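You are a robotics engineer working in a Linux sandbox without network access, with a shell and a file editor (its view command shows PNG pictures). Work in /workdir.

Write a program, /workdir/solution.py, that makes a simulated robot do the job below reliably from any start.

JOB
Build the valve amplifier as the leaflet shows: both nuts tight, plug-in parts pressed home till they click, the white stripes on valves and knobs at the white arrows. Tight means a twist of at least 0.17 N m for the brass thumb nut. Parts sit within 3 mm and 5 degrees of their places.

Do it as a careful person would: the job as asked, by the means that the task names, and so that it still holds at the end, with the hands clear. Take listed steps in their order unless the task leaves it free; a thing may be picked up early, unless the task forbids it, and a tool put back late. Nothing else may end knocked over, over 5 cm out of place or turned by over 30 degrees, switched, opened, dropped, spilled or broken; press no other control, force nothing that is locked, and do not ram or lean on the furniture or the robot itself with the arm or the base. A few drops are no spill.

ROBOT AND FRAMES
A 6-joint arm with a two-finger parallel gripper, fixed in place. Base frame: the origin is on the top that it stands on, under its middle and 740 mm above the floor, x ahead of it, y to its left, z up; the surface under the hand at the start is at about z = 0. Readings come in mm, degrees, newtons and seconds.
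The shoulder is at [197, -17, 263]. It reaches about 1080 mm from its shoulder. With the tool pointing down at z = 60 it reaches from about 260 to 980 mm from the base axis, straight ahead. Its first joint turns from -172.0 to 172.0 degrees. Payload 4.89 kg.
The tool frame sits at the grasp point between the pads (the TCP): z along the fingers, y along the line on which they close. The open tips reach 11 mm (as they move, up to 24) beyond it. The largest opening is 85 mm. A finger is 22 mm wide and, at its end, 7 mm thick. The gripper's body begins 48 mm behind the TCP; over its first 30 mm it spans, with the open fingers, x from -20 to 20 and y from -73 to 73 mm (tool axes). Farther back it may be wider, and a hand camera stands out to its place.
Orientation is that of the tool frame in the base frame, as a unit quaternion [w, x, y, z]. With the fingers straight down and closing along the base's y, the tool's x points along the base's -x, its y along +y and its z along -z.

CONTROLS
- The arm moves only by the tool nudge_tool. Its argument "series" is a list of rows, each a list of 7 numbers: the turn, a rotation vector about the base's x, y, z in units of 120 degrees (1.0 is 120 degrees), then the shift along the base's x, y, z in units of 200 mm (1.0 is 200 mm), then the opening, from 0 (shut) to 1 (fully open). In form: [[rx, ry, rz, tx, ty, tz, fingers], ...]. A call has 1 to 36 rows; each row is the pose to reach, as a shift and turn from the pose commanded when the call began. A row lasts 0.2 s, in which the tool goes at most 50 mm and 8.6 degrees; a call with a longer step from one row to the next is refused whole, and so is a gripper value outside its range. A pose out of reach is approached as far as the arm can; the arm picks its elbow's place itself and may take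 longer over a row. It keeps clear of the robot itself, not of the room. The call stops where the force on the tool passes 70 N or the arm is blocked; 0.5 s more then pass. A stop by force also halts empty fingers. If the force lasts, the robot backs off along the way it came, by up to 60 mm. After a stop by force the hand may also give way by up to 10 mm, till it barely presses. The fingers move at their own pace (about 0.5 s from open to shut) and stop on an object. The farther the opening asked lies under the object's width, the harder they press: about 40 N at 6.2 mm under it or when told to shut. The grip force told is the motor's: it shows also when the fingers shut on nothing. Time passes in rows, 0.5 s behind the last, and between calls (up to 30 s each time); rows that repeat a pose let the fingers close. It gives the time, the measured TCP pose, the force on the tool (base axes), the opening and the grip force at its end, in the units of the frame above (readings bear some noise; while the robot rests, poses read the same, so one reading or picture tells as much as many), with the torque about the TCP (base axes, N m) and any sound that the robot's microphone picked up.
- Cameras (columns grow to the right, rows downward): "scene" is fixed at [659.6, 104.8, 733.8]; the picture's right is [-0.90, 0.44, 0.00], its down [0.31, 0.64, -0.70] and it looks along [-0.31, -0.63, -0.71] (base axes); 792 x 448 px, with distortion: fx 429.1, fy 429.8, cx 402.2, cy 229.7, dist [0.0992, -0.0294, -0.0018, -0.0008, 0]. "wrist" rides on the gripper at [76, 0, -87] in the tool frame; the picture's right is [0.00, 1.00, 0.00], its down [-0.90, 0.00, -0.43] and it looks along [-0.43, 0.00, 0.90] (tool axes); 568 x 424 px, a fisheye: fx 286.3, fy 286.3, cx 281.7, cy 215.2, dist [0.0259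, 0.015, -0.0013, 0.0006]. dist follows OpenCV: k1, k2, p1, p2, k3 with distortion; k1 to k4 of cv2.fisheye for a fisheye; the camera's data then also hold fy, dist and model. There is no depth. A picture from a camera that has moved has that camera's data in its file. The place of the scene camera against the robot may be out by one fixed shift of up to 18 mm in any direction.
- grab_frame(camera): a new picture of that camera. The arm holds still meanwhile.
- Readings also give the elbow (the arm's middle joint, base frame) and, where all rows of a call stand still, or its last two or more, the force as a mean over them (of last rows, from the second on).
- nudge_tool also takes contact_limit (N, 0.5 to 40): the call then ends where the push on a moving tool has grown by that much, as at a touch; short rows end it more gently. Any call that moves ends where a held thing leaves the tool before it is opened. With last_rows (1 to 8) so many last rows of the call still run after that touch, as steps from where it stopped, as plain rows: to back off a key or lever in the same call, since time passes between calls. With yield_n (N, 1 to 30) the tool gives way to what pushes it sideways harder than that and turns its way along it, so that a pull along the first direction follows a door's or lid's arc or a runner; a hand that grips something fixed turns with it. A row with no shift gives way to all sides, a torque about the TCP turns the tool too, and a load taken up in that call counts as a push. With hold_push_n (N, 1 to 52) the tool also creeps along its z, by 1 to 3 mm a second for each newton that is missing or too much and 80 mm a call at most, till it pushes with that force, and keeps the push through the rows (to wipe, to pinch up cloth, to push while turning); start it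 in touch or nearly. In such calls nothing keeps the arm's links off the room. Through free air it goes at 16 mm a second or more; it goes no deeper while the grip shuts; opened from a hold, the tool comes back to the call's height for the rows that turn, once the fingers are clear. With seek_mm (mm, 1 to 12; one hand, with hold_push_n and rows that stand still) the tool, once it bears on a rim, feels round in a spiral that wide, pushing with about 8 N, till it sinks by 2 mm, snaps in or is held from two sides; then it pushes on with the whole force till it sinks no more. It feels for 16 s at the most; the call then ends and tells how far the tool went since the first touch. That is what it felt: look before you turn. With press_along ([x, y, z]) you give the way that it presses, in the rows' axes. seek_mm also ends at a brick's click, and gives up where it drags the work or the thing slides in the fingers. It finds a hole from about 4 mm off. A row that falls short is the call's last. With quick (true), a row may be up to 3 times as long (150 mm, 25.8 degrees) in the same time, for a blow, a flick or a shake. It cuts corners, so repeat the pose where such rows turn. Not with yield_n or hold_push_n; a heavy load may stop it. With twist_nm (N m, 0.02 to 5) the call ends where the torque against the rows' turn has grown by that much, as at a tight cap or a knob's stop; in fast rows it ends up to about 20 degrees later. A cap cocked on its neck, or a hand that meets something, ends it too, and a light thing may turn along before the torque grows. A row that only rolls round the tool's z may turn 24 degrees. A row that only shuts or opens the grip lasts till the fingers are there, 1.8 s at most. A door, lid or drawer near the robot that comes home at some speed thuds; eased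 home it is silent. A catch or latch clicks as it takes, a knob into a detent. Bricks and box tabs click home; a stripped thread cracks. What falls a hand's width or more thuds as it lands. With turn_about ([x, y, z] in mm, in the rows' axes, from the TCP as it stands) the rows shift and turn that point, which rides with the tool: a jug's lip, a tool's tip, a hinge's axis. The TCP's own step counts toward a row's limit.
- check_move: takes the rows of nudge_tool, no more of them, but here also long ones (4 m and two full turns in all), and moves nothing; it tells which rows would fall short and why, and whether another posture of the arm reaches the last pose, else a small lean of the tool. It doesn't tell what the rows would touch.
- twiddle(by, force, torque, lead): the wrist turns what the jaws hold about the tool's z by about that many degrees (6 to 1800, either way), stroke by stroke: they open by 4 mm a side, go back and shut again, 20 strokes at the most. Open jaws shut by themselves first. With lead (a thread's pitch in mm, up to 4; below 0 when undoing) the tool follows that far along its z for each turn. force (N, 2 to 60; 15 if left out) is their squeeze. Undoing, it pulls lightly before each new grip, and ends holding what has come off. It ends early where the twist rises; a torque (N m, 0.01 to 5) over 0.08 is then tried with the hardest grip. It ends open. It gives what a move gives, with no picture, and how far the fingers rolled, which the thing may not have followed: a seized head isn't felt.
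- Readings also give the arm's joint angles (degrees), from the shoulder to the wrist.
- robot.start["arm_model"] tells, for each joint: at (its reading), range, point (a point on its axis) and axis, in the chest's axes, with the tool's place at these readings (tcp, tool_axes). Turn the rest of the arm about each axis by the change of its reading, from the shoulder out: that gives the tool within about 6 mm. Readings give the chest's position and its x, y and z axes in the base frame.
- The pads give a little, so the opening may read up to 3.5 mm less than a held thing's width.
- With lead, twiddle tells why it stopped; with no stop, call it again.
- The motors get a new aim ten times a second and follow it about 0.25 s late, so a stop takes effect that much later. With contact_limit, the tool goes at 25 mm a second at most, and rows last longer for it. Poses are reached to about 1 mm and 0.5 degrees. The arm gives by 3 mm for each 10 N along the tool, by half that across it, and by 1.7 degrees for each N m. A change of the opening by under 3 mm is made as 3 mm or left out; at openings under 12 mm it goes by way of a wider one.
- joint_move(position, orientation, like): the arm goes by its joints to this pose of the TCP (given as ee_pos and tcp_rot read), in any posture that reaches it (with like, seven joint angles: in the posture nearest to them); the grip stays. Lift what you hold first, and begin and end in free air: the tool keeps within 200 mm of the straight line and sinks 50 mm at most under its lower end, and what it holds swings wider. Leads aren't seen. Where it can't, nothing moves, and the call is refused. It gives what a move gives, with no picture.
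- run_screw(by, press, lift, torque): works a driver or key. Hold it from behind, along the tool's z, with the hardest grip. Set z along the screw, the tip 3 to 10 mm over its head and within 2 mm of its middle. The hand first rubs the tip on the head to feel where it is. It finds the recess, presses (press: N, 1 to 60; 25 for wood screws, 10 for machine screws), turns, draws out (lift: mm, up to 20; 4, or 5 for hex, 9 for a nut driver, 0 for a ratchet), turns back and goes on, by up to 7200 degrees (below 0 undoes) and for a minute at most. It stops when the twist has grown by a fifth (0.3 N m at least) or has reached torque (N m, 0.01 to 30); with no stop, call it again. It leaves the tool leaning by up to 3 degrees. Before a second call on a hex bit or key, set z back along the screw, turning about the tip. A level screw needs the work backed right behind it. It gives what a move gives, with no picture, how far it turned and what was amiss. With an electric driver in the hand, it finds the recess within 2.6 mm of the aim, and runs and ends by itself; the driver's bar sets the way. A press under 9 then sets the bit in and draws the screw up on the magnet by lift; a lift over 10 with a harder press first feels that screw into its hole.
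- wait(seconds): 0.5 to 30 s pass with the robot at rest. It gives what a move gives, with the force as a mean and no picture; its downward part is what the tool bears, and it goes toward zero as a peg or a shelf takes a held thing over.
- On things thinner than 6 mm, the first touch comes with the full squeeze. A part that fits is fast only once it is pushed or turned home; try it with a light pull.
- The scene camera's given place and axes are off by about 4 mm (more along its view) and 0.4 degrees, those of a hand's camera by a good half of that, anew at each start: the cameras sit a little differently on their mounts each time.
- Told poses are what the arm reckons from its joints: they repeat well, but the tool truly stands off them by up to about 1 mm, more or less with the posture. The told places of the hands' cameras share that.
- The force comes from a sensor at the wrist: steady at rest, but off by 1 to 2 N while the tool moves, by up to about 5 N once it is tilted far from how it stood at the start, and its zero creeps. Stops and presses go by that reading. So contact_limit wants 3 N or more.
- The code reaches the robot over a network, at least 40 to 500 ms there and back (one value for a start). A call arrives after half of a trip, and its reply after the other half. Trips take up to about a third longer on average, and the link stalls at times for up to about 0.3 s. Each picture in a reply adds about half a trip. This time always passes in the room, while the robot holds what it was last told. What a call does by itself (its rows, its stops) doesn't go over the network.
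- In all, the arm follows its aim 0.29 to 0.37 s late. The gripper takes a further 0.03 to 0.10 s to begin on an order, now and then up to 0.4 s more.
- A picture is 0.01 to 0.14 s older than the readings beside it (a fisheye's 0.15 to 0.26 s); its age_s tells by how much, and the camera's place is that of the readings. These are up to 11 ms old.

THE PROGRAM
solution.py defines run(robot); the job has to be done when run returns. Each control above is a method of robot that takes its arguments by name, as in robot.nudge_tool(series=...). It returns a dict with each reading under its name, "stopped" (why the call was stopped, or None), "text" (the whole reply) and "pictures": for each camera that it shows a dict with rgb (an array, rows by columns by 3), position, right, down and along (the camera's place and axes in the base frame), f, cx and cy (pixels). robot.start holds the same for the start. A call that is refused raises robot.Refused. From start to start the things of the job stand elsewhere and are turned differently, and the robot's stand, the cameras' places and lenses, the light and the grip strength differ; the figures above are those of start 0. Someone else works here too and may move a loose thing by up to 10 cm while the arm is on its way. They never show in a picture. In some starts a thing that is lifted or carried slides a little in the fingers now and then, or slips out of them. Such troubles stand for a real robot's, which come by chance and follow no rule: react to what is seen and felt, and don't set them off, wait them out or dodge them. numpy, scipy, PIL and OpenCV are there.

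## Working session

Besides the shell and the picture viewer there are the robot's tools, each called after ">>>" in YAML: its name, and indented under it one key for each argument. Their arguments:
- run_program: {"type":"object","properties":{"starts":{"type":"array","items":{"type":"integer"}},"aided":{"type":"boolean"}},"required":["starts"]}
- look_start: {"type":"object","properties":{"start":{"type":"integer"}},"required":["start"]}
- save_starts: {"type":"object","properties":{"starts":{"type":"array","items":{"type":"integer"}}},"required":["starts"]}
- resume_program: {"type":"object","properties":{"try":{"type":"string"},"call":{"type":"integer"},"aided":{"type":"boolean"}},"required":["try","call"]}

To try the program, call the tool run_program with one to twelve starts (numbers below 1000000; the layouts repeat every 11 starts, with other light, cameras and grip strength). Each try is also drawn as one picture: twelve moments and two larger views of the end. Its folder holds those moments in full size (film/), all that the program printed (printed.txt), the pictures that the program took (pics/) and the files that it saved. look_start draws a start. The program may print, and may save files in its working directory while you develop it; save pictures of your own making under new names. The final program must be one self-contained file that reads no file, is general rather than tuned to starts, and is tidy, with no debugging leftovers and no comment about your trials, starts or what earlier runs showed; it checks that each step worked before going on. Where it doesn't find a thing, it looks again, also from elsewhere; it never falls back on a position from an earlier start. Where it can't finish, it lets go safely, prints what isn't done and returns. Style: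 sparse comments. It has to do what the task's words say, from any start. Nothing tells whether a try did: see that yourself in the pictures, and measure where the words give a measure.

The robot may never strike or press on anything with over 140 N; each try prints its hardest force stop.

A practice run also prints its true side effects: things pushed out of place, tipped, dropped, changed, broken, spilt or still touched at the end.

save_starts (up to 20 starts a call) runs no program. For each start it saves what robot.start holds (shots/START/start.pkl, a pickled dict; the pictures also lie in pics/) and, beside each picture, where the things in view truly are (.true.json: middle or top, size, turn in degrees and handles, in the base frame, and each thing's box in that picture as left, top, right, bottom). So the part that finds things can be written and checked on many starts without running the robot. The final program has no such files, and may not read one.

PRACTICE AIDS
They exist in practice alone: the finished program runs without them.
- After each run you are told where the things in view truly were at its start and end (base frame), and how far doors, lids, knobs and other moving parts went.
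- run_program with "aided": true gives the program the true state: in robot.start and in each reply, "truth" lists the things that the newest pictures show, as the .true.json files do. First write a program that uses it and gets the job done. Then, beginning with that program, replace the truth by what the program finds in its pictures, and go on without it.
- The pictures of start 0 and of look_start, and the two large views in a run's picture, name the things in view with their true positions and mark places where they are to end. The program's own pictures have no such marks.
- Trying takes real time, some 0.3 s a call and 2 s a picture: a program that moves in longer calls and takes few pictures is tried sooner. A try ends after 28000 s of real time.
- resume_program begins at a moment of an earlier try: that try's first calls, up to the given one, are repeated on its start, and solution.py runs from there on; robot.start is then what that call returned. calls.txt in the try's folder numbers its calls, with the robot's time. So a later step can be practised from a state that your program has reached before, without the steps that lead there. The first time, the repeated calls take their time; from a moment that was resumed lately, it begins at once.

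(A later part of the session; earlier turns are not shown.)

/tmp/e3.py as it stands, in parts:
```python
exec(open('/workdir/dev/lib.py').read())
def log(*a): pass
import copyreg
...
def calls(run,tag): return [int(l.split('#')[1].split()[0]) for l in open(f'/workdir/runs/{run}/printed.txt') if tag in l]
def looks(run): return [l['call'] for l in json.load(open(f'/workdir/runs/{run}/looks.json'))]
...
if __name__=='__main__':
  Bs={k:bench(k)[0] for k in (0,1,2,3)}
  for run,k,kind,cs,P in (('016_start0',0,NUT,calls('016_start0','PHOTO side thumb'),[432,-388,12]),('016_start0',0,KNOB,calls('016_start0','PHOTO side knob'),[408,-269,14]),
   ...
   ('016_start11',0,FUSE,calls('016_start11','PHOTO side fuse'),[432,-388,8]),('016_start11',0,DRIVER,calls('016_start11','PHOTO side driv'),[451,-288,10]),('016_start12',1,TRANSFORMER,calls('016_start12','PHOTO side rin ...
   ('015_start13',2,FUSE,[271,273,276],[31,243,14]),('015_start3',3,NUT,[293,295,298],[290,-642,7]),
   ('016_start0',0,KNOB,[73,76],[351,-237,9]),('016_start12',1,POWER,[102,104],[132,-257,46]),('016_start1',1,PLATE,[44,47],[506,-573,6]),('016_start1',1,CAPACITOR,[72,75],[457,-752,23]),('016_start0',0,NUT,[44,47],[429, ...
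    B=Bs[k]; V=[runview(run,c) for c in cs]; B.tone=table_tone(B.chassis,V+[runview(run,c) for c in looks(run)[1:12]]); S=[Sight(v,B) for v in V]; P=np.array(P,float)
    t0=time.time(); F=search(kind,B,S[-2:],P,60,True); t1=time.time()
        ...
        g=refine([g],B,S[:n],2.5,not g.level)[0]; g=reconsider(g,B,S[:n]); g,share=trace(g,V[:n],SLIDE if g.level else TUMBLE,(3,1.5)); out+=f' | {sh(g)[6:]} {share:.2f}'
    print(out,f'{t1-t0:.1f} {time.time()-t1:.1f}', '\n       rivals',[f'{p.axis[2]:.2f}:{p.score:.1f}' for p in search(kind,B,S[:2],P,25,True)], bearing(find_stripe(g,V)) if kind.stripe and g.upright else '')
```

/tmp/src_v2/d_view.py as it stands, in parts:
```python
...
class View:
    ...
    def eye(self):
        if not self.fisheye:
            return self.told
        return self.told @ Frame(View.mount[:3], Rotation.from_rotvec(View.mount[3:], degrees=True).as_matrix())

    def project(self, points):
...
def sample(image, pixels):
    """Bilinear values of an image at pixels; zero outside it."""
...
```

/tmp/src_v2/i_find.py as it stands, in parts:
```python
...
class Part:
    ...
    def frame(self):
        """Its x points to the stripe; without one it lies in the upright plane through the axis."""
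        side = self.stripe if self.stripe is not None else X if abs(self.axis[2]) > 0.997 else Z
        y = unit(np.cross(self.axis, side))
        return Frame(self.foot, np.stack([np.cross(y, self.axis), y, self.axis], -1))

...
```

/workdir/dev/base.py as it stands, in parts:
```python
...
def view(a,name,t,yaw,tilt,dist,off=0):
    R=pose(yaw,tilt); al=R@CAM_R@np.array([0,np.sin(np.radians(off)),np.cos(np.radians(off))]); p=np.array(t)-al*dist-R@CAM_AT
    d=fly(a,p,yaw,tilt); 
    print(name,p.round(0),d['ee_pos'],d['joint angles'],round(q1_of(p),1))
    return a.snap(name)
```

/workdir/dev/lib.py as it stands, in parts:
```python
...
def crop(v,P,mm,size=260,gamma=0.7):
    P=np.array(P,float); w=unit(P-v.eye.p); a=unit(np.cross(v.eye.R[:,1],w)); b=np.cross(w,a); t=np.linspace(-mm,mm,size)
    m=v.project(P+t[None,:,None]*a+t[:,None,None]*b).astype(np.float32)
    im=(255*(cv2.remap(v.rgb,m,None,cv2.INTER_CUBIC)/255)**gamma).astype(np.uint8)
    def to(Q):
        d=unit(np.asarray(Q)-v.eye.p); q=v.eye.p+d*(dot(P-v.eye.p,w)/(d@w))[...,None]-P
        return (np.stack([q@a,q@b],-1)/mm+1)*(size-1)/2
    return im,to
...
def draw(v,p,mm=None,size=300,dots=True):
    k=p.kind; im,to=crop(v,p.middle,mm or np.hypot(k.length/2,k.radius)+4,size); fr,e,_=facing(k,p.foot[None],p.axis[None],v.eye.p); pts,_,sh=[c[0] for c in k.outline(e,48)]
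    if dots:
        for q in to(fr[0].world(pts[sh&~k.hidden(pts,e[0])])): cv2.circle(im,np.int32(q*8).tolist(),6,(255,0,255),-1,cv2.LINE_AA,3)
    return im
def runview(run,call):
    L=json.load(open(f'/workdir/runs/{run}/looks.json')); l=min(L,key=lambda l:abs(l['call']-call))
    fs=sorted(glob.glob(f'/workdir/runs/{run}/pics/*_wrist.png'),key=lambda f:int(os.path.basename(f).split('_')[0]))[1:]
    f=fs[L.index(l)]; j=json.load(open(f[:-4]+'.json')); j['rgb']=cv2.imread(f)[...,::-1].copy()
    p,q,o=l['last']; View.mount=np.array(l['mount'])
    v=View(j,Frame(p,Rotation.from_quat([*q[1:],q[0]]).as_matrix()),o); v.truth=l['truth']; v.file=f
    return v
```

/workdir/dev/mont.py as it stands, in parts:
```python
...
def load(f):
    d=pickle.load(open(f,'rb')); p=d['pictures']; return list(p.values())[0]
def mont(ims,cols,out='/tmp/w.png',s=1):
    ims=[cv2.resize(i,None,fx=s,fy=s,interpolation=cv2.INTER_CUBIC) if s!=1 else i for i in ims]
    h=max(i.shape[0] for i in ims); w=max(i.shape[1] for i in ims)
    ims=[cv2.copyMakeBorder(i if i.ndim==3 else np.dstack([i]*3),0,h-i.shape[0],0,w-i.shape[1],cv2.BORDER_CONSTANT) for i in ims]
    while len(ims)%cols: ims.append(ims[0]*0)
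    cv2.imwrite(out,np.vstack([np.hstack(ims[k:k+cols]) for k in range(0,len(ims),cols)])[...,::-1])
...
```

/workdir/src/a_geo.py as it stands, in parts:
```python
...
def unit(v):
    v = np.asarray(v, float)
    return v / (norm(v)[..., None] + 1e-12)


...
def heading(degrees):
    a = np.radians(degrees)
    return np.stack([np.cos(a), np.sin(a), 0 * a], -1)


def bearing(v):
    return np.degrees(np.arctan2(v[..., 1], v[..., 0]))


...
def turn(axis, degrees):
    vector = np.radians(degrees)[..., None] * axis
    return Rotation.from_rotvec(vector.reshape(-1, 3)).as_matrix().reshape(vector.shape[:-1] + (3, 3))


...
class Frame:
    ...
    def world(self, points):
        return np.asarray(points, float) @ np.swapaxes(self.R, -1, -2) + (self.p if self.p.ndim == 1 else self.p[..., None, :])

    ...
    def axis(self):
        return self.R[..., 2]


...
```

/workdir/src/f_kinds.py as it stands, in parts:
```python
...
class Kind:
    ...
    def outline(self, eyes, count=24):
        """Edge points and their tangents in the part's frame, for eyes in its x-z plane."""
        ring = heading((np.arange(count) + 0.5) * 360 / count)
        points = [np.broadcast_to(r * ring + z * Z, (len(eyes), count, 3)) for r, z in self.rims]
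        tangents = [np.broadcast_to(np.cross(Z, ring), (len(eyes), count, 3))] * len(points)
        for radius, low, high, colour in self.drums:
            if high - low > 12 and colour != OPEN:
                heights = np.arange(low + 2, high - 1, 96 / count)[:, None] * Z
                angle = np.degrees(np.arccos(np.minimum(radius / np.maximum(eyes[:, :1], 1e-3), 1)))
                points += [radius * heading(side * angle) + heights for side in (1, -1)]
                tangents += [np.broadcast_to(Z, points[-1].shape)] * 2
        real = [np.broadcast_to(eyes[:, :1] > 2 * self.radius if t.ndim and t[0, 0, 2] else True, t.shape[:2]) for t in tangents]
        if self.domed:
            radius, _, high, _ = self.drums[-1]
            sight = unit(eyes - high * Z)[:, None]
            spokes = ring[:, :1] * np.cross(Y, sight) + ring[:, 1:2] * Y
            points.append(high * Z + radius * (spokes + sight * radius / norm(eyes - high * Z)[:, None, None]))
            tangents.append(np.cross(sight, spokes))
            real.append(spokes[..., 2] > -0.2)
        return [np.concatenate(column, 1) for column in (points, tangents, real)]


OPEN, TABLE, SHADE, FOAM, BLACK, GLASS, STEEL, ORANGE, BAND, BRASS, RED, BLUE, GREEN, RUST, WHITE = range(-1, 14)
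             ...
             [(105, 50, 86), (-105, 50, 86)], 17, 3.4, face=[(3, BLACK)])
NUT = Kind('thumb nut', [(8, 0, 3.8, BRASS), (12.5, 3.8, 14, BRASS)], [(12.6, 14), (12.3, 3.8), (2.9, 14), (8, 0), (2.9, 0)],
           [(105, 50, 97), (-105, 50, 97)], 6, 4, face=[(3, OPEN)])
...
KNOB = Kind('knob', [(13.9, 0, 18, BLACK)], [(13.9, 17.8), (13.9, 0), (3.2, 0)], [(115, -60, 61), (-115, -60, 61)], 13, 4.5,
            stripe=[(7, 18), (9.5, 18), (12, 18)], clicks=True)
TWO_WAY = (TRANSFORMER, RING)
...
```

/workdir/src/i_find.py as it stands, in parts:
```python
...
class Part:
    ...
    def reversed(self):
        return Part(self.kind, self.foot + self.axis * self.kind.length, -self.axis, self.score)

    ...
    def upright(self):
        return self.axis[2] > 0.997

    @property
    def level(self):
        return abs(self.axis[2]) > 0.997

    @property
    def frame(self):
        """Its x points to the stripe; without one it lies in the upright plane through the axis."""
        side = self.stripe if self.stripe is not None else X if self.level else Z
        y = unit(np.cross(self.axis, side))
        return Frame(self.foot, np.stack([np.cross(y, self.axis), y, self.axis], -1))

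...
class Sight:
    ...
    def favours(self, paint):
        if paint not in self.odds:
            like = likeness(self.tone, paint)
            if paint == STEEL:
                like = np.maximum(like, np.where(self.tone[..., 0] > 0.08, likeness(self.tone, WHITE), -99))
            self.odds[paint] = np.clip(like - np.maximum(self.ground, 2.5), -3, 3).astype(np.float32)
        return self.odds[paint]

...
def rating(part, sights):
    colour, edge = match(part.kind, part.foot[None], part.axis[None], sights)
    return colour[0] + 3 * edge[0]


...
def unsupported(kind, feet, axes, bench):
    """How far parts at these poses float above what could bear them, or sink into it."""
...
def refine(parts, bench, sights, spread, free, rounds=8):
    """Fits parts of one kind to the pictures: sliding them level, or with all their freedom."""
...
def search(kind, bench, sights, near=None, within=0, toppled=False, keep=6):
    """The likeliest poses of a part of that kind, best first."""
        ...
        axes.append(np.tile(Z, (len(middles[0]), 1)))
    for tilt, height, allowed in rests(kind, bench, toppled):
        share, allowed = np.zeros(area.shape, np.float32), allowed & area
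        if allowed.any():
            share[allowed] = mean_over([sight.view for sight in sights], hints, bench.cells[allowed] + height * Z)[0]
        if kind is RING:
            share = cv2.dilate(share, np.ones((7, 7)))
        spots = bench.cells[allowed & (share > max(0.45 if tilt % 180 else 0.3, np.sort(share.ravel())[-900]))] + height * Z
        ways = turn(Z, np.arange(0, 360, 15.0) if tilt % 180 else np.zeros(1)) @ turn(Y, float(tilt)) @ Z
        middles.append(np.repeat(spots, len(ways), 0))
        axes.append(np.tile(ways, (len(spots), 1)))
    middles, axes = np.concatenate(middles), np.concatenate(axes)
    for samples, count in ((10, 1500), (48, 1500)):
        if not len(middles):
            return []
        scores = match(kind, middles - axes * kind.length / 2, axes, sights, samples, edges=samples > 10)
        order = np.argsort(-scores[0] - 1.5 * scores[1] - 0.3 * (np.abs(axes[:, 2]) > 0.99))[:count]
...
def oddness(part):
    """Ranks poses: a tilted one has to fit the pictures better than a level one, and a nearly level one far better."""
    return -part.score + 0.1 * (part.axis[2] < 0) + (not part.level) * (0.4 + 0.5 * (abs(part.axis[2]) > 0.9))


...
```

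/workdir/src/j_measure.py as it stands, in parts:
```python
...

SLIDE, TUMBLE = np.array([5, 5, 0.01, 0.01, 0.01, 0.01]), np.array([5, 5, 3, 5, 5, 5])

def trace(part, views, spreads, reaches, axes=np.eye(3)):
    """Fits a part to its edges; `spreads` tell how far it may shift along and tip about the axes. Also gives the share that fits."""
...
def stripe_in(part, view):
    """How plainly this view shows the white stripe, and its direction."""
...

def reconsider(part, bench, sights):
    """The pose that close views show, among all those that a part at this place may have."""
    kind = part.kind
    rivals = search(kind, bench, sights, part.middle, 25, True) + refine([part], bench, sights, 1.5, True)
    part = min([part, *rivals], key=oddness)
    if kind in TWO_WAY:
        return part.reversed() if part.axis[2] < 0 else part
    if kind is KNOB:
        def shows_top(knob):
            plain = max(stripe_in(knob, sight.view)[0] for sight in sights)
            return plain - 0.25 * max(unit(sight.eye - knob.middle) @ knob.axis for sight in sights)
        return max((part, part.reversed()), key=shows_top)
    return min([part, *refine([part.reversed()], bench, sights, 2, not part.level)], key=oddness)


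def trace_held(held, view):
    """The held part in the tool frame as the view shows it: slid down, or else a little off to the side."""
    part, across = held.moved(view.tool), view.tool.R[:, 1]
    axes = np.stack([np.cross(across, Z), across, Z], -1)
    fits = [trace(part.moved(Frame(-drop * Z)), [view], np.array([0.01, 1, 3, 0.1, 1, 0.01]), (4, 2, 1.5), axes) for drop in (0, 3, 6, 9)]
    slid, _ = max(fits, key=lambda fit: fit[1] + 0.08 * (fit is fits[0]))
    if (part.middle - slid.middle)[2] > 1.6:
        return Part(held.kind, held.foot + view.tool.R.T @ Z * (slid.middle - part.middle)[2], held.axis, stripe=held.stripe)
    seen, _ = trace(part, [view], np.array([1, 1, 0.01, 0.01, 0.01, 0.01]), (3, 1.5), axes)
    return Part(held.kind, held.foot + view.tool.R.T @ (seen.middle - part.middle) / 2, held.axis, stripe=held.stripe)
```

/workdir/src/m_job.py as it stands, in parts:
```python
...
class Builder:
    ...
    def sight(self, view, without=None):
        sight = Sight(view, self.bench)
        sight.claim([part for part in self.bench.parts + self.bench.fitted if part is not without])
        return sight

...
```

```bash
cd /workdir; sed -i 's/V=\[runview(run,c) for c in cs\]; B.tone=table_tone(B.chassis,V+\[runview(run,c) for c in looks(run)\[1:12\]\]);/W=[runview(run,c) for c in looks(run)[1:15]]; V=[runview(run,c) for c in cs]; B.tone=table_tone(B.chassis,W);/' /tmp/e3.py; python3 /tmp/e3.py
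```

```text
thumb [ 432.5 -387.8   12.3] [ 0.89 -0.46 -0.  ] s4.0 | [ 432.6 -388.    11.3] [ 0.86 -0.51  0.  ] s3.4 0.52 | [ 432.6 -387.7   11.5] [ 0.87 -0.5  -0.  ] s3.4 0.58 0.7 0.9 
       rivals ['0.01:3.4', '0.14:3.1', '0.12:2.9', '-0.17:2.6', '1.00:1.6', '-1.00:1.3'] 
knob [ 409.1 -268.1   13.7] [-0.47  0.88 -0.08] s6.8 |  408.6 -268.7   13.3] [ 0.49 -0.87  0.07] s7.2 0.78 |  408.6 -268.7   13.3] [ 0.49 -0.87  0.07] s7.4 0.81 0.6 0.9 
       rivals ['0.07:7.2', '-0.07:6.7', '1.00:5.0', '0.45:5.2', '0.35:4.8', '-1.00:4.0'] 
knob [ 413.5 -267.3    9. ] [0. 0. 1.] s7.7 |  413.8 -267.6    9.2] [ 0.01 -0.03 -1.  ] s7.6 0.78 |  413.6 -267.5    8.8] [-0.01 -0.01 -1.  ] s7.9 0.82 0.3 1.0 
       rivals ['1.00:7.5', '-1.00:7.5', '0.35:5.1', '0.01:5.0', '0.01:4.9', '-0.02:4.8'] 
clamp [ 498.9 -450.1    5.5] [ 0.  0. -1.] s2.6 | [ 499.1 -450.7    5.5] [-0.  0. -1.] s4.7 0.51 | [ 498.8 -450.     4.6] [ 0.01  0.08 -1.  ] s6.1 0.55 0.6 0.9 
       rivals ['-1.00:4.7', '0.02:3.7', '-0.01:3.6', '1.00:3.1', '0.83:2.6', '-0.14:2.4'] 
capac [  82.5 -804.4   11.1] [0.98 0.18 0.02] s4.2 | [  83.  -804.7   11.3] [-0.99 -0.16  0.04] s4.0 0.66 | [  83.  -804.3   11.8] [-0.98 -0.17  0.03] s3.9 0.69 0.6 0.9 
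       rivals ['0.01:4.0', '0.06:3.2', '-1.00:1.2', '-1.00:1.2', '1.00:0.8', '1.00:0.3'] 
fuse  [ 431.5 -387.7    9.3] [ 0.87 -0.49 -0.04] s4.2 | [ 432.3 -388.3    7.8] [ 0.86 -0.51 -0.05] s4.1 0.63 | [ 432.4 -388.     8.1] [ 0.87 -0.5  -0.  ] s4.5 0.61 0.6 1.0 
       rivals ['0.02:4.1', '0.06:2.2', '0.14:2.2', '-0.05:2.2', '-1.00:1.4', '1.00:0.6'] 
drive [ 450.3 -288.5   10.5] [ 0.71 -0.7  -0.01] s5.2 | [ 450.7 -287.3   10.4] [ 0.72 -0.69 -0.03] s5.4 0.55 | [ 450.4 -287.9   10.1] [ 0.72 -0.7  -0.01] s5.4 0.61 0.7 1.0 
       rivals ['-0.02:5.4', '-0.05:4.5', '1.00:2.9', '-0.05:3.2', '-0.02:3.2', '1.00:2.5'] 
ring  [ 488.  -447.    28.2] [ 0.42 -0.91  0.01] s4.2 | [ 487.7 -446.9   28.3] [-0.42  0.91  0.  ] s4.5 0.81 | [ 487.8 -446.9   28.3] [-0.42  0.91  0.  ] s4.4 0.78 0.8 1.1 
       rivals ['0.01:4.5', '-0.01:4.5', '0.00:4.3', '1.00:0.1', '-0.71:0.4', '1.00:-0.1'] 
fuse  [ 38.5 244.9  13.9] [ 0.  0. -1.] s4.8 | [ 38.4 245.   13.9] [ 0.01 -0.   -1.  ] s5.4 0.62 | [ 38.4 244.9  13.9] [ 0.01 -0.   -1.  ] s5.2 0.64 0.3 0.9 
       rivals ['-1.00:5.4', '0.29:3.6', '0.17:2.3', '0.02:2.0', '0.07:1.9', '1.00:1.3'] 
thumb [ 290.4 -641.2    7. ] [ 0.  0. -1.] s4.3 | [ 290.4 -640.9    7.2] [ 0.04 -0.04  1.  ] s3.0 0.42 | [ 290.7 -641.2    7. ] [-0.  0.  1.] s3.3 0.46 0.3 0.9 
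       rivals ['1.00:3.0', '-1.00:3.0', '0.96:3.4', '0.32:1.2', '0.28:1.2', '0.68:1.0'] 
knob [ 352.1 -237.3    9. ] [0. 0. 1.] s7.0 |  352.  -237.1    8.5] [0.05 0.01 1.  ] s7.1 0.88 0.3 0.4 
       rivals ['1.00:7.0', '-1.00:5.1', '0.34:4.9', '0.63:4.8', '-0.49:4.5', '0.32:3.9'] -10.181745181284782
power [ 131.7 -256.4   46.2] [0. 0. 1.] s5.0 | [ 131.5 -256.2   45.1] [ 0. -0.  1.] s5.1 0.51 0.9 0.5 
       rivals ['1.00:5.0', '1.00:1.5', '-0.07:1.9', '-0.08:1.3', '-0.11:-0.4', '0.06:-1.0'] -103.26738955974996
clamp [ 506.1 -575.3    5.5] [0. 0. 1.] s4.7 | [ 506.1 -574.5    5.7] [ 0. -0.  1.] s4.9 0.53 0.4 0.5 
       rivals ['1.00:4.7', '-1.00:2.9', '-0.32:1.3', '0.76:1.1', '-0.18:0.8', '0.11:0.6'] 
capac [ 457.4 -752.9   22.5] [0. 0. 1.] s5.7 | [ 457.2 -752.6   23.1] [-0.01  0.02  1.  ] s5.9 0.73 0.3 0.5 
       rivals ['1.00:5.7', '-1.00:4.5', '0.04:2.4', '-1.00:1.4', '-0.15:1.8', '-0.02:1.6'] 
thumb [ 429.8 -783.9    7. ] [0. 0. 1.] s5.8 | [ 428.9 -783.9    7.4] [0.02 0.01 1.  ] s6.0 0.76 0.4 0.4 
       rivals ['1.00:5.8', '-1.00:3.3', '0.69:3.3', '0.04:2.5', '-0.07:2.6', '-0.06:2.3'] 
fuse  [  50.5 -439.2   13.9] [0. 0. 1.] s4.4 | [  50.6 -439.1   14.2] [0.05 0.01 1.  ] s4.6 0.59 0.3 0.4 
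       rivals ['1.00:4.4', '0.56:2.6', '0.60:1.4', '-1.00:0.6', '0.74:0.7', '0.20:-0.2'] 
drive [ 254.8 -374.    28.5] [0. 0. 1.] s5.3 | [ 254.6 -373.4   29. ] [ 0.   -0.01  1.  ] s5.4 0.44 0.4 0.5 
       rivals ['1.00:5.3', '0.57:2.6', '0.28:2.3', '1.00:1.5', '0.03:1.7', '0.58:1.6'] 
```

```bash
cd /workdir; python3 - <<'E'
exec(open('/tmp/e3.py').read().split("if __name__")[0])
ims=[]
for c in (293,295,298,267,269,273):
    v=runview('015_start3',c); ims.append(crop(v,[290,-642,7] if c>280 else [265,-591,7],22,215)[0])
for c in looks('016_start1')[-3:]:
    v=runview('016_start1',c); im,to=crop(v,[83,-804,12],34,215); cv2.circle(im,np.int32(to(np.array([83,-804,12])+22*np.array([-.98,-.17,0]))).tolist(),3,(255,0,0),-1); ims.append(im)
for c in calls('016_start0','PHOTO side thumb')[:3]:
    ims.append(draw(runview('016_start0',c),Part(NUT,np.array([432.6,-387.7,11.5])-7*np.array([.87,-.5,0]),[.87,-.5,0]),22,215))
mont(ims,6)
E
```

```text
(no output)
```

View /tmp/w.png

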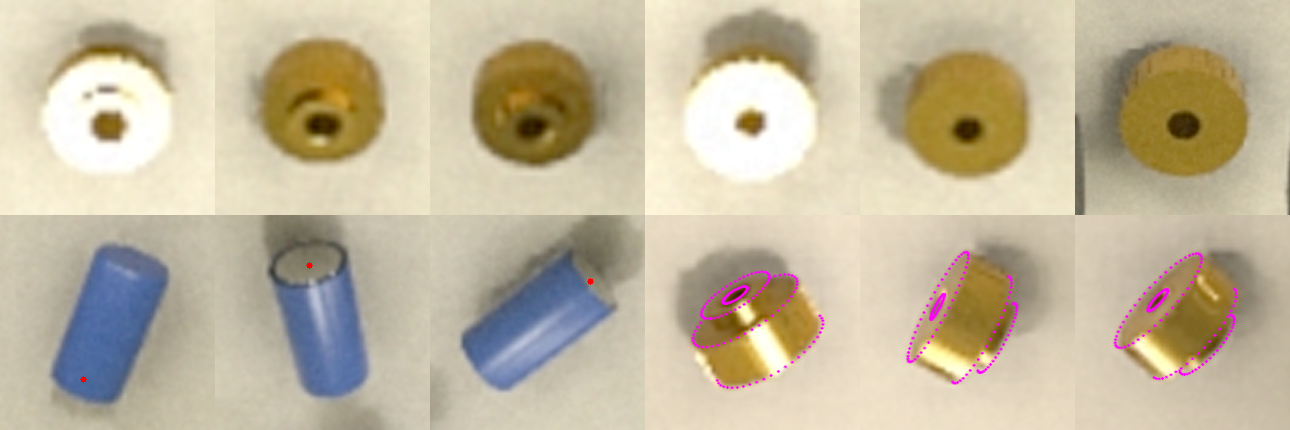

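```bash
cd /workdir; cat > dev/sub.py <<'E'
def sub(f,pairs):
    s=open('/workdir/src/'+f).read()
    for a,b in pairs:
        assert a in s,(f,a)
        s=s.replace(a,b)
    open('/workdir/src/'+f,'w').write(s)
def span(f,a,b,new):
    s=open('/workdir/src/'+f).read(); i=s.index(a); j=s.index(b,i) if b else len(s)
    open('/workdir/src/'+f,'w').write(s[:i]+new+s[j:])
E
python3 - <<'E'
exec(open('/workdir/dev/sub.py').read())
sub('i_find.py',[("if paint == STEEL:\n                like","if paint in (STEEL, BRASS):\n                like")])
span('j_measure.py','def reconsider','def trace_held','''def reconsider(part, bench, sights):
    """The pose that close views show, among all those that a part at about this place may have."""
    kind, views = part.kind, [sight.view for sight in sights]
    found = search(kind, bench, sights, part.middle, 25, True) + refine([part], bench, sights, 1.5, True)
    level = sorted([rival for rival in [part, *found] if abs(rival.axis[2]) == 1], key=oddness)[:1]
    tilted = sorted([rival for rival in found if abs(rival.axis[2]) < 0.985], key=oddness)[:1]
    rivals = level + tilted
    if kind not in TWO_WAY:
        rivals += [refine([rival.reversed()], bench, sights, 2, not rival.level)[0] for rival in rivals if not (kind.domed and rival.level)]

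    def judged(rival):
        rival, share = trace(rival, views, SLIDE if rival.level else TUMBLE, (3, 1.5))
        rival.score, doubt = rating(rival, sights), 0.2 * max(unsupported(kind, rival.foot[None], rival.axis[None], bench)[0] - 2, 0)
        if kind is KNOB:
            top_shows = max(unit(sight.eye - rival.middle) @ rival.axis for sight in sights)
            doubt += 2 * np.clip(0.3 * top_shows - max(stripe_in(rival, view)[0] for view in views), -0.3, 0.3)
        log('   rival', rival.axis, rival.score, share, doubt, oddness(rival) - 4 * share + doubt)  #dbg
        return oddness(rival) - 4 * share + doubt * (not rival.level or kind is KNOB), rival

    part = min(map(judged, rivals), key=lambda entry: entry[0])[1] if rivals else part
    return part.reversed() if kind in TWO_WAY and part.axis[2] < 0 else part


''')
sub('j_measure.py',[("SLIDE, TUMBLE = np.array([5, 5, 0.01, 0.01, 0.01, 0.01]),","SLIDE, TUMBLE = np.array([5.0, 5, 0, 0, 0, 0]),")])
sub('i_find.py',[("ways = turn(Z, np.arange(0, 360, 15.0) if tilt % 180 else np.zeros(1)) @ turn(Y, float(tilt)) @ Z","ways = turn(Z, np.arange(0, 360, 15.0)) @ turn(Y, float(tilt)) @ Z if tilt % 180 else [Z * (1 - tilt / 90)]"),
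("        return abs(self.axis[2]) > 0.997\n","        return abs(self.axis[2]) > 0.99999\n"),("        return self.axis[2] > 0.997\n","        return self.axis[2] > 0.99999\n"),("X if self.level else Z","X if abs(self.axis[2]) > 0.997 else Z")])
sub('j_measure.py',[("if abs(rival.axis[2]) == 1]","if rival.level]")])
E
sed -i 's/^def log(\*a): pass/def log(*a): print("   ",*[round(x,2) if isinstance(x,float) else x for x in a]) if VERB else 0\nVERB=0/; s/g=reconsider(g,B,S\[:n\]); g,share=.*; out+=/VERB=n==2; g=reconsider(g,B,S[:n]); VERB=0; share=0; out+=/; s/, .\\n       rivals.*toppled/XX/' /tmp/e3.py; python3 - <<'E'
s=open('/tmp/e3.py').read()
i=s.index(", '\\n       rivals'"); j=s.index(", bearing(find_stripe")
open('/tmp/e3.py','w').write(s[:i]+s[j:])
E
python3 /tmp/e3.py
```

```text
       rival [0. 0. 1.] 1.48 0.28 0.0 -2.58
       rival [-0.89  0.42  0.15] 3.26 0.54 0.0 -5.03
       rival [ 0.  0. -1.] 1.35 0.23 0.0 -2.16
       rival [ 0.86 -0.51  0.  ] 3.38 0.53 0.0 -5.11
thumb [ 432.5 -387.6   12.5] [ 0.88 -0.47 -0.01] s4.1 | [ 432.6 -387.9   11.1] [ 0.86 -0.51  0.  ] s3.4 0.00 | [ 432.7 -387.6   11.4] [ 0.86 -0.5  -0.  ] s3.4 0.00 0.6 1.1 
       rival [0. 0. 1.] 5.0 0.31 0.36 -5.89
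       rival [ 0.49 -0.87  0.07] 7.2 0.78 -0.6 -10.53
       rival [ 0.  0. -1.] 4.05 0.27 -0.55 -5.57
       rival [-0.49  0.87 -0.07] 6.82 0.72 0.18 -9.02
knob [ 409.1 -268.1   13.7] [-0.47  0.88 -0.08] s6.8 |  408.6 -268.7   13.3] [ 0.49 -0.87  0.07] s7.2 0.00 |  408.6 -268.7   13.3] [ 0.49 -0.87  0.07] s7.4 0.00 0.6 1.4 
       rival [0. 0. 1.] 7.52 0.85 0.56 -10.36
       rival [0.71 0.6  0.37] 5.3 0.51 0.92 -6.02
       rival [ 0.  0. -1.] 7.47 0.8 -0.47 -11.03
       rival [-0.71 -0.61 -0.36] 4.3 0.35 0.5 -4.68
knob [ 413.5 -267.3    9. ] [0. 0. 1.] s7.7 |  413.8 -267.5    9. ] [ 0.  0. -1.] s7.5 0.00 |  413.6 -267.4    9. ] [ 0.  0. -1.] s7.9 0.00 0.3 1.3 
       rival [ 0.  0. -1.] 4.57 0.51 0.0 -6.51
       rival [-0.67  0.74  0.03] 3.36 0.3 0.22 -3.94
       rival [0. 0. 1.] 2.92 0.29 0.0 -4.08
       rival [ 0.52 -0.66 -0.55] 3.2 0.37 0.0 -4.2
clamp [ 498.9 -450.1    5.5] [ 0.  0. -1.] s2.6 | [ 499.1 -450.7    5.5] [ 0.  0. -1.] s4.6 0.00 | [ 498.6 -450.4    5.5] [ 0.  0. -1.] s5.6 0.00 0.5 1.2 
       rival [ 0.  0. -1.] 0.92 0.19 0.0 -1.57
       rival [-0.99 -0.16  0.04] 3.85 0.66 0.0 -6.09
       rival [0. 0. 1.] 0.66 0.19 0.0 -1.42
       rival [ 0.98  0.17 -0.03] 3.4 0.65 0.04 -5.47
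capac [  82.5 -804.4   11.1] [0.98 0.18 0.02] s4.2 | [  83.  -804.7   11.3] [-0.99 -0.16  0.04] s3.8 0.00 | [  83.  -804.3   11.8] [-0.98 -0.17  0.03] s3.8 0.00 0.6 1.2 
       rival [ 0.  0. -1.] 1.26 0.26 0.0 -2.21
       rival [ 0.86 -0.51 -0.05] 4.0 0.63 0.0 -6.04
       rival [0. 0. 1.] 0.14 0.2 0.0 -0.93
       rival [-0.9   0.43  0.1 ] -0.21 0.58 0.14 -1.56
fuse  [ 431.5 -387.7    9.3] [ 0.87 -0.49 -0.04] s4.2 | [ 432.3 -388.3    7.8] [ 0.86 -0.51 -0.05] s4.0 0.00 | [ 432.4 -388.     8. ] [ 0.87 -0.5   0.  ] s4.5 0.00 0.6 1.1 
       rival [0. 0. 1.] 2.66 0.3 0.0 -3.84
       rival [ 0.72 -0.69 -0.03] 4.99 0.55 0.0 -6.71
       rival [-0.71  0.7  -0.03] 4.41 0.52 0.0 -5.97
drive [ 450.3 -288.5   10.5] [ 0.71 -0.7  -0.01] s5.2 | [ 450.7 -287.3   10.4] [ 0.72 -0.69 -0.03] s5.0 0.00 | [ 450.4 -287.9   10.1] [ 0.72 -0.7  -0.01] s5.1 0.00 0.6 1.1 
       rival [0. 0. 1.] 0.19 0.19 0.0 -0.97
       rival [-0.42  0.91  0.  ] 4.48 0.81 0.0 -7.34
ring  [ 488.  -447.    28.2] [ 0.42 -0.91  0.01] s4.2 | [ 487.7 -446.9   28.3] [-0.42  0.91  0.  ] s4.5 0.00 | [ 487.8 -446.9   28.3] [-0.42  0.91  0.  ] s4.4 0.00 0.6 1.0 
       rival [ 0.  0. -1.] 5.31 0.63 0.0 -7.71
       rival [-0.04  0.95  0.31] 3.49 0.48 0.0 -5.02
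       rival [0. 0. 1.] 1.22 0.26 0.0 -2.27
       rival [-0.01 -0.95 -0.31] 0.35 0.25 0.0 -0.83
fuse  [ 38.5 244.9  13.9] [ 0.  0. -1.] s4.8 | [ 38.5 244.9  13.9] [ 0.  0. -1.] s5.3 0.00 | [ 38.5 244.8  13.9] [ 0.  0. -1.] s5.1 0.00 0.3 1.1 
       rival [0. 0. 1.] 4.86 0.42 0.0 -6.52
       rival [-0.38 -0.34  0.86] 3.71 0.38 0.0 -4.83
       rival [ 0.  0. -1.] 4.39 0.48 0.0 -6.23
       rival [ 0.05  0.06 -1.  ] 4.43 0.48 0.0 -5.36
thumb [ 290.4 -641.2    7. ] [ 0.  0. -1.] s4.3 | [ 290.6 -641.3    7. ] [0. 0. 1.] s4.9 0.00 | [ 290.7 -641.2    7. ] [0. 0. 1.] s4.6 0.00 0.3 1.1 
       rival [0. 0. 1.] 6.97 0.81 -0.6 -10.79
       rival [ 0.33 -0.87  0.37] 5.2 0.45 0.9 -5.69
       rival [ 0.  0. -1.] 5.08 0.55 -0.55 -7.75
       rival [-0.3   0.89 -0.34] 3.91 0.24 0.39 -3.96
knob [ 352.1 -237.3    9. ] [0. 0. 1.] s7.0 |  352.  -237.1    9. ] [0. 0. 1.] s7.0 0.00 0.2 0.5 -9.13445698920799
       rival [ 0. -0.  1.] 5.04 0.51 0.0 -7.09
       rival [-0.94 -0.33 -0.1 ] 1.61 0.29 0.08 -2.18
       rival [0.94 0.29 0.18] 1.33 0.21 0.19 -1.59
power [ 131.7 -256.4   46.2] [0. 0. 1.] s5.0 | [ 131.5 -256.2   45.1] [ 0. -0.  1.] s5.0 0.00 0.7 0.5 -103.23576222637327
       rival [ 0. -0.  1.] 4.69 0.52 0.0 -6.78
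       rival [ 0.51  0.8  -0.31] 1.41 0.38 0.0 -2.42
       rival [-0.  0. -1.] 2.92 0.43 0.0 -4.53
       rival [-0.83 -0.45  0.33] 0.17 0.18 0.06 -0.43
clamp [ 506.1 -575.3    5.5] [0. 0. 1.] s4.7 | [ 506.1 -574.5    5.7] [ 0. -0.  1.] s4.7 0.00 0.3 0.5 
       rival [0. 0. 1.] 5.52 0.67 0.0 -8.21
       rival [ 0.35 -0.94  0.06] 2.43 0.33 0.0 -3.36
       rival [ 0.  0. -1.] 4.65 0.48 0.0 -6.47
       rival [-0.35  0.94 -0.07] 1.36 0.28 0.0 -1.97
capac [ 457.4 -752.9   22.5] [0. 0. 1.] s5.7 | [ 457.3 -752.9   22.5] [0. 0. 1.] s5.5 0.00 0.3 0.5 
       rival [0. 0. 1.] 5.83 0.73 0.0 -8.75
       rival [0.74 0.04 0.68] 3.43 0.3 0.29 -3.92
       rival [ 0.  0. -1.] 3.26 0.32 0.0 -4.42
       rival [-0.02 -0.04 -1.  ] 3.34 0.38 0.34 -3.52
thumb [ 429.8 -783.9    7. ] [0. 0. 1.] s5.8 | [ 429.4 -783.9    7. ] [0. 0. 1.] s5.8 0.00 0.3 0.5 
       rival [0. 0. 1.] 4.28 0.42 0.0 -5.95
       rival [0.45 0.73 0.51] 2.77 0.28 0.46 -3.02
       rival [ 0.  0. -1.] 0.55 0.19 0.0 -1.23
       rival [-0.27 -0.9  -0.35] 0.66 0.3 0.13 -1.24
fuse  [  50.5 -439.2   13.9] [0. 0. 1.] s4.4 | [  50.6 -439.    13.9] [0. 0. 1.] s4.3 0.00 0.3 0.4 
       rival [0. 0. 1.] 5.04 0.43 0.0 -6.78
       rival [ 0.06 -0.83  0.56] 2.15 0.23 0.0 -2.67
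       rival [-0.06  0.74 -0.67] 2.45 0.29 0.0 -3.11
drive [ 254.8 -374.    28.5] [0. 0. 1.] s5.3 | [ 254.6 -373.5   28.5] [0. 0. 1.] s5.0 0.00 0.3 0.4 
```

```bash
cd /workdir; python3 - <<'E'
exec(open('/tmp/e3.py').read().split("if __name__")[0])
ims=[]
L=json.load(open('runs/015_start3/looks.json')); cs=[l['call'] for l in L if 292<l['call']<320][:4]; print(cs)
for dots in (False,True):
  for c in cs[:3]:
    v=runview('015_start3',c); p,s=trace(Part(NUT,[290,-642,14],-Z),[v],SLIDE,(3,1.5)); print(p.foot,s); ims.append(draw(v,p,17,260,dots))
  for c in calls('016_start0','PHOTO side thumb')[:2]:
    ims.append(draw(runview('016_start0',c),Part(NUT,np.array([432.3,-387.8,12.3])-7*np.array([.87,-.5,0]),[.87,-.5,0]),17,260,dots))
mont(ims,5)
E
```

```text
[293, 295, 297, 299]
[ 290.25 -641.58   14.  ] 0.46107784431137727
[ 290.2  -641.85   14.  ] 0.47058823529411764
[ 290.27 -640.87   14.  ] 0.6257309941520468
[ 290.25 -641.58   14.  ] 0.46107784431137727
[ 290.2  -641.85   14.  ] 0.47058823529411764
[ 290.27 -640.87   14.  ] 0.6257309941520468
```

View /tmp/w.png

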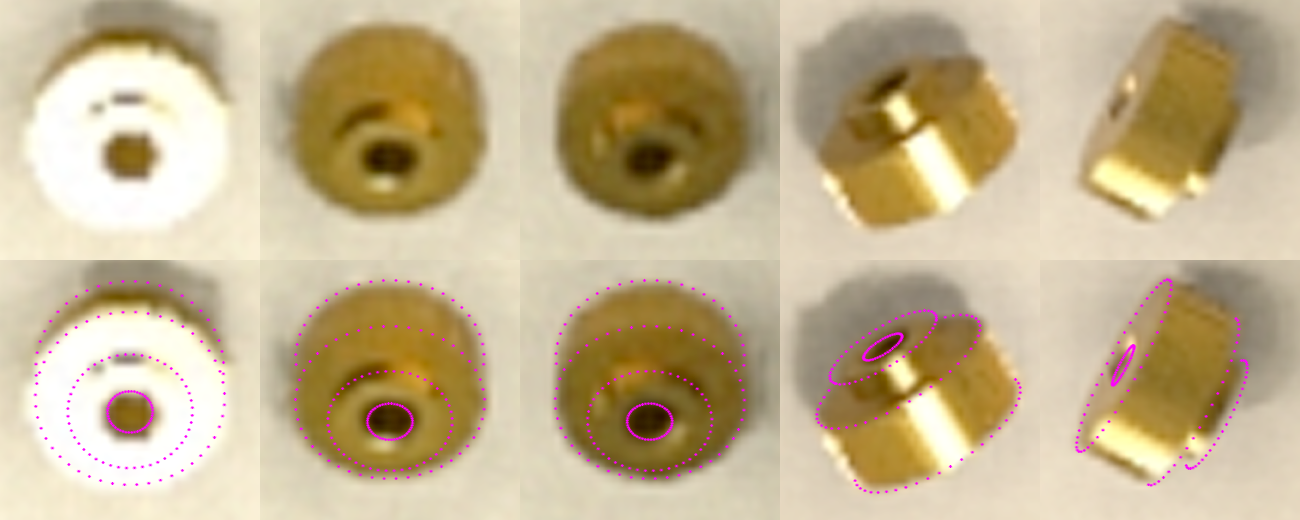

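```bash
cd /workdir; python3 - <<'E'
exec(open('/workdir/dev/sub.py').read())
sub('f_kinds.py',[("[(8, 0, 3.8, BRASS), (12.5, 3.8, 14, BRASS)], [(12.6, 14), (12.3, 3.8), (2.9, 14), (8, 0), (2.9, 0)]","[(6.8, 0, 3.8, BRASS), (12.5, 3.8, 14, BRASS)], [(12.6, 14), (12.3, 3.8), (2.9, 14), (2.9, 0)]"),
("if high - low > 12 and colour != OPEN:","if high - low > 10 and colour != OPEN:")])
span('j_measure.py',"        if kind is KNOB:\n","        log('   rival'","")
sub('j_measure.py',[("""        rival.score, doubt = rating(rival, sights), 0.2 * max(unsupported(kind, rival.foot[None], rival.axis[None], bench)[0] - 2, 0)
""","""        rival.score, floating = rating(rival, sights), unsupported(kind, rival.foot[None], rival.axis[None], bench)[0]
        doubt = 0.2 * max(floating - 2, 0) * (not rival.level) - top_evidence(rival, views)
"""),("+ doubt * (not rival.level or kind is KNOB), rival","+ doubt, rival"),
("def reconsider",'''def top_evidence(part, views):
    """From -1 to 1: whether the face taken for its top looks like one. A knob's bears the stripe; a nut's is plain."""
    views = [view for view in views if unit(view.eye.p - part.middle) @ part.axis > 0.25]
    if not views or part.kind not in (KNOB, NUT):
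        return 0.0
    if part.kind is KNOB:
        return np.clip(max(stripe_in(part, view)[0] for view in views) / 0.15 - 1, -1, 1)
    face = part.frame.world(NUT.length * Z + np.arange(5.5, 9.6)[:, None, None] * heading(np.arange(0, 360, 12.0)))
    levels = [np.log(sample(view.smooth, view.project(face)).mean(-1) + 25) for view in views]
    log('   busy', [np.percentile(np.abs(np.diff(level, axis=0)), 90).round(3) for level in levels])  #dbg
    return np.clip(2 - max(np.percentile(np.abs(np.diff(level, axis=0)), 90) for level in levels) / 0.03, -1, 1)


def reconsider''')])
s=open('/tmp/e3.py').read()
s=s.replace("    B=Bs[k];","    if kind not in (NUT,KNOB): continue\n    B=Bs[k];").replace("[293,295,298],[290,-642,7]),","[293,295,297],[290,-642,7]),('015_start3',3,NUT,[295,297,299],[290,-642,7]),('015_start3',3,NUT,[267,269,273],[265,-591,7]),").replace("(0,1,2,3)}","(0,3)}")
open('/tmp/e3.py','w').write(s)
E
python3 /tmp/e3.py
```

```text
       busy [np.float32(0.128), np.float32(0.199)]
       rival [0. 0. 1.] 1.56 0.3 1.0 -1.75
       rival [ 0.86 -0.51 -0.  ] 3.63 0.62 0.0 -5.61
       rival [ 0.  0. -1.] 1.71 0.28 0.0 -2.72
       busy [np.float32(0.156)]
       rival [-0.87  0.47  0.13] 3.19 0.41 1.0 -3.42
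thumb [ 432.6 -387.7   12.4] [ 0.87 -0.5  -0.01] s4.8 | [ 432.5 -387.9   11.6] [ 0.86 -0.51 -0.  ] s3.6 0.00 | [ 432.5 -387.8   11.6] [ 0.87 -0.5  -0.  ] s3.6 0.00 0.7 1.3 
       rival [0. 0. 1.] 5.0 0.31 0.3478235 -5.9
       rival [ 0.49 -0.87  0.07] 7.2 0.78 -1.0 -10.93
       rival [ 0.  0. -1.] 4.05 0.27 0.0 -5.01
       rival [-0.49  0.87 -0.07] 6.82 0.72 0.95526 -8.24
knob [ 409.1 -268.1   13.7] [-0.47  0.88 -0.08] s6.8 |  408.6 -268.7   13.3] [ 0.49 -0.87  0.07] s7.2 0.00 |  408.6 -268.7   13.3] [ 0.49 -0.87  0.07] s7.4 0.00 0.7 1.4 
       rival [0. 0. 1.] 7.52 0.85 0.98090106 -9.94
       rival [0.71 0.6  0.37] 5.3 0.51 1.55 -5.39
       rival [ 0.  0. -1.] 7.47 0.8 0.0 -10.57
       rival [-0.71 -0.61 -0.36] 4.3 0.35 0.74 -4.44
knob [ 413.5 -267.3    9. ] [0. 0. 1.] s7.7 |  413.8 -267.5    9. ] [ 0.  0. -1.] s7.5 0.00 |  413.6 -267.4    9. ] [ 0.  0. -1.] s7.9 0.00 0.3 1.3 
       rival [ 0.  0. -1.] 5.46 0.58 0.0 -7.69
       rival [ 0.17  0.24 -0.96] 4.85 0.46 0.0 -5.71
       busy [np.float32(0.101), np.float32(0.185)]
       rival [0. 0. 1.] 4.84 0.41 1.0 -5.47
       busy [np.float32(0.116), np.float32(0.148)]
       rival [-0.06 -0.17  0.98] 4.72 0.5 1.14 -4.68
thumb [ 290.3 -641.2    7. ] [ 0.  0. -1.] s5.2 | [ 290.4 -641.5    7. ] [ 0.  0. -1.] s5.5 0.00 | [ 290.4 -641.2    7. ] [ 0.  0. -1.] s5.4 0.00 0.3 1.2 
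       rival [ 0.  0. -1.] 5.12 0.7 0.0 -7.81
       rival [-0.59  0.12 -0.8 ] 3.38 0.54 0.56 -4.48
       busy [np.float32(0.184), np.float32(0.143)]
       rival [0. 0. 1.] 4.11 0.5 1.0 -5.12
       busy [np.float32(0.146), np.float32(0.109)]
       rival [-0.07 -0.07  0.99] 4.07 0.54 1.3 -4.05
thumb [ 290.4 -640.9    7. ] [ 0.  0. -1.] s5.3 | [ 290.2 -641.1    7. ] [ 0.  0. -1.] s5.1 0.00 | [ 290.2 -640.9    7. ] [ 0.  0. -1.] s5.4 0.00 0.3 1.1 
       busy [np.float32(0.005), np.float32(0.015)]
       rival [0. 0. 1.] 5.94 0.73 -1.0 -9.85
       busy [np.float32(0.057)]
       rival [-0.38 -0.92  0.08] 3.07 0.24 -0.10760486 -3.74
       rival [ 0.  0. -1.] 4.94 0.51 0.0 -6.89
       busy [np.float32(0.066)]
       rival [0.16 0.96 0.22] 3.01 0.28 0.19512868 -3.54
thumb [ 265.2 -591.1    7. ] [0. 0. 1.] s5.0 | [ 265.  -591.4    7. ] [0. 0. 1.] s5.9 0.00 | [ 265.2 -591.1    7. ] [0. 0. 1.] s5.4 0.00 0.2 1.1 
       rival [0. 0. 1.] 6.97 0.81 -1.0 -11.19
       rival [ 0.33 -0.87  0.37] 5.2 0.45 1.61 -4.98
       rival [ 0.  0. -1.] 5.08 0.55 0.0 -7.2
       rival [-0.3   0.89 -0.34] 3.91 0.24 0.59 -3.75
knob [ 352.1 -237.3    9. ] [0. 0. 1.] s7.0 |  352.  -237.1    9. ] [0. 0. 1.] s7.0 0.00 0.2 0.5 -9.13445698920799
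       busy [np.float32(0.011), np.float32(0.014)]
       rival [0. 0. 1.] 5.99 0.78 -1.0 -10.13
       rival [ 0.25 -0.02 -0.97] 4.33 0.42 0.0 -5.0
       rival [ 0.  0. -1.] 4.24 0.45 0.0 -5.94
       busy [np.float32(0.012), np.float32(0.014)]
       rival [ 0. -0.  1.] 6.12 0.85 -1.0 -9.6
thumb [ 429.5 -783.8    7. ] [0. 0. 1.] s6.0 | [ 429.4 -783.9    7. ] [0. 0. 1.] s6.0 0.00 0.3 0.5 
```

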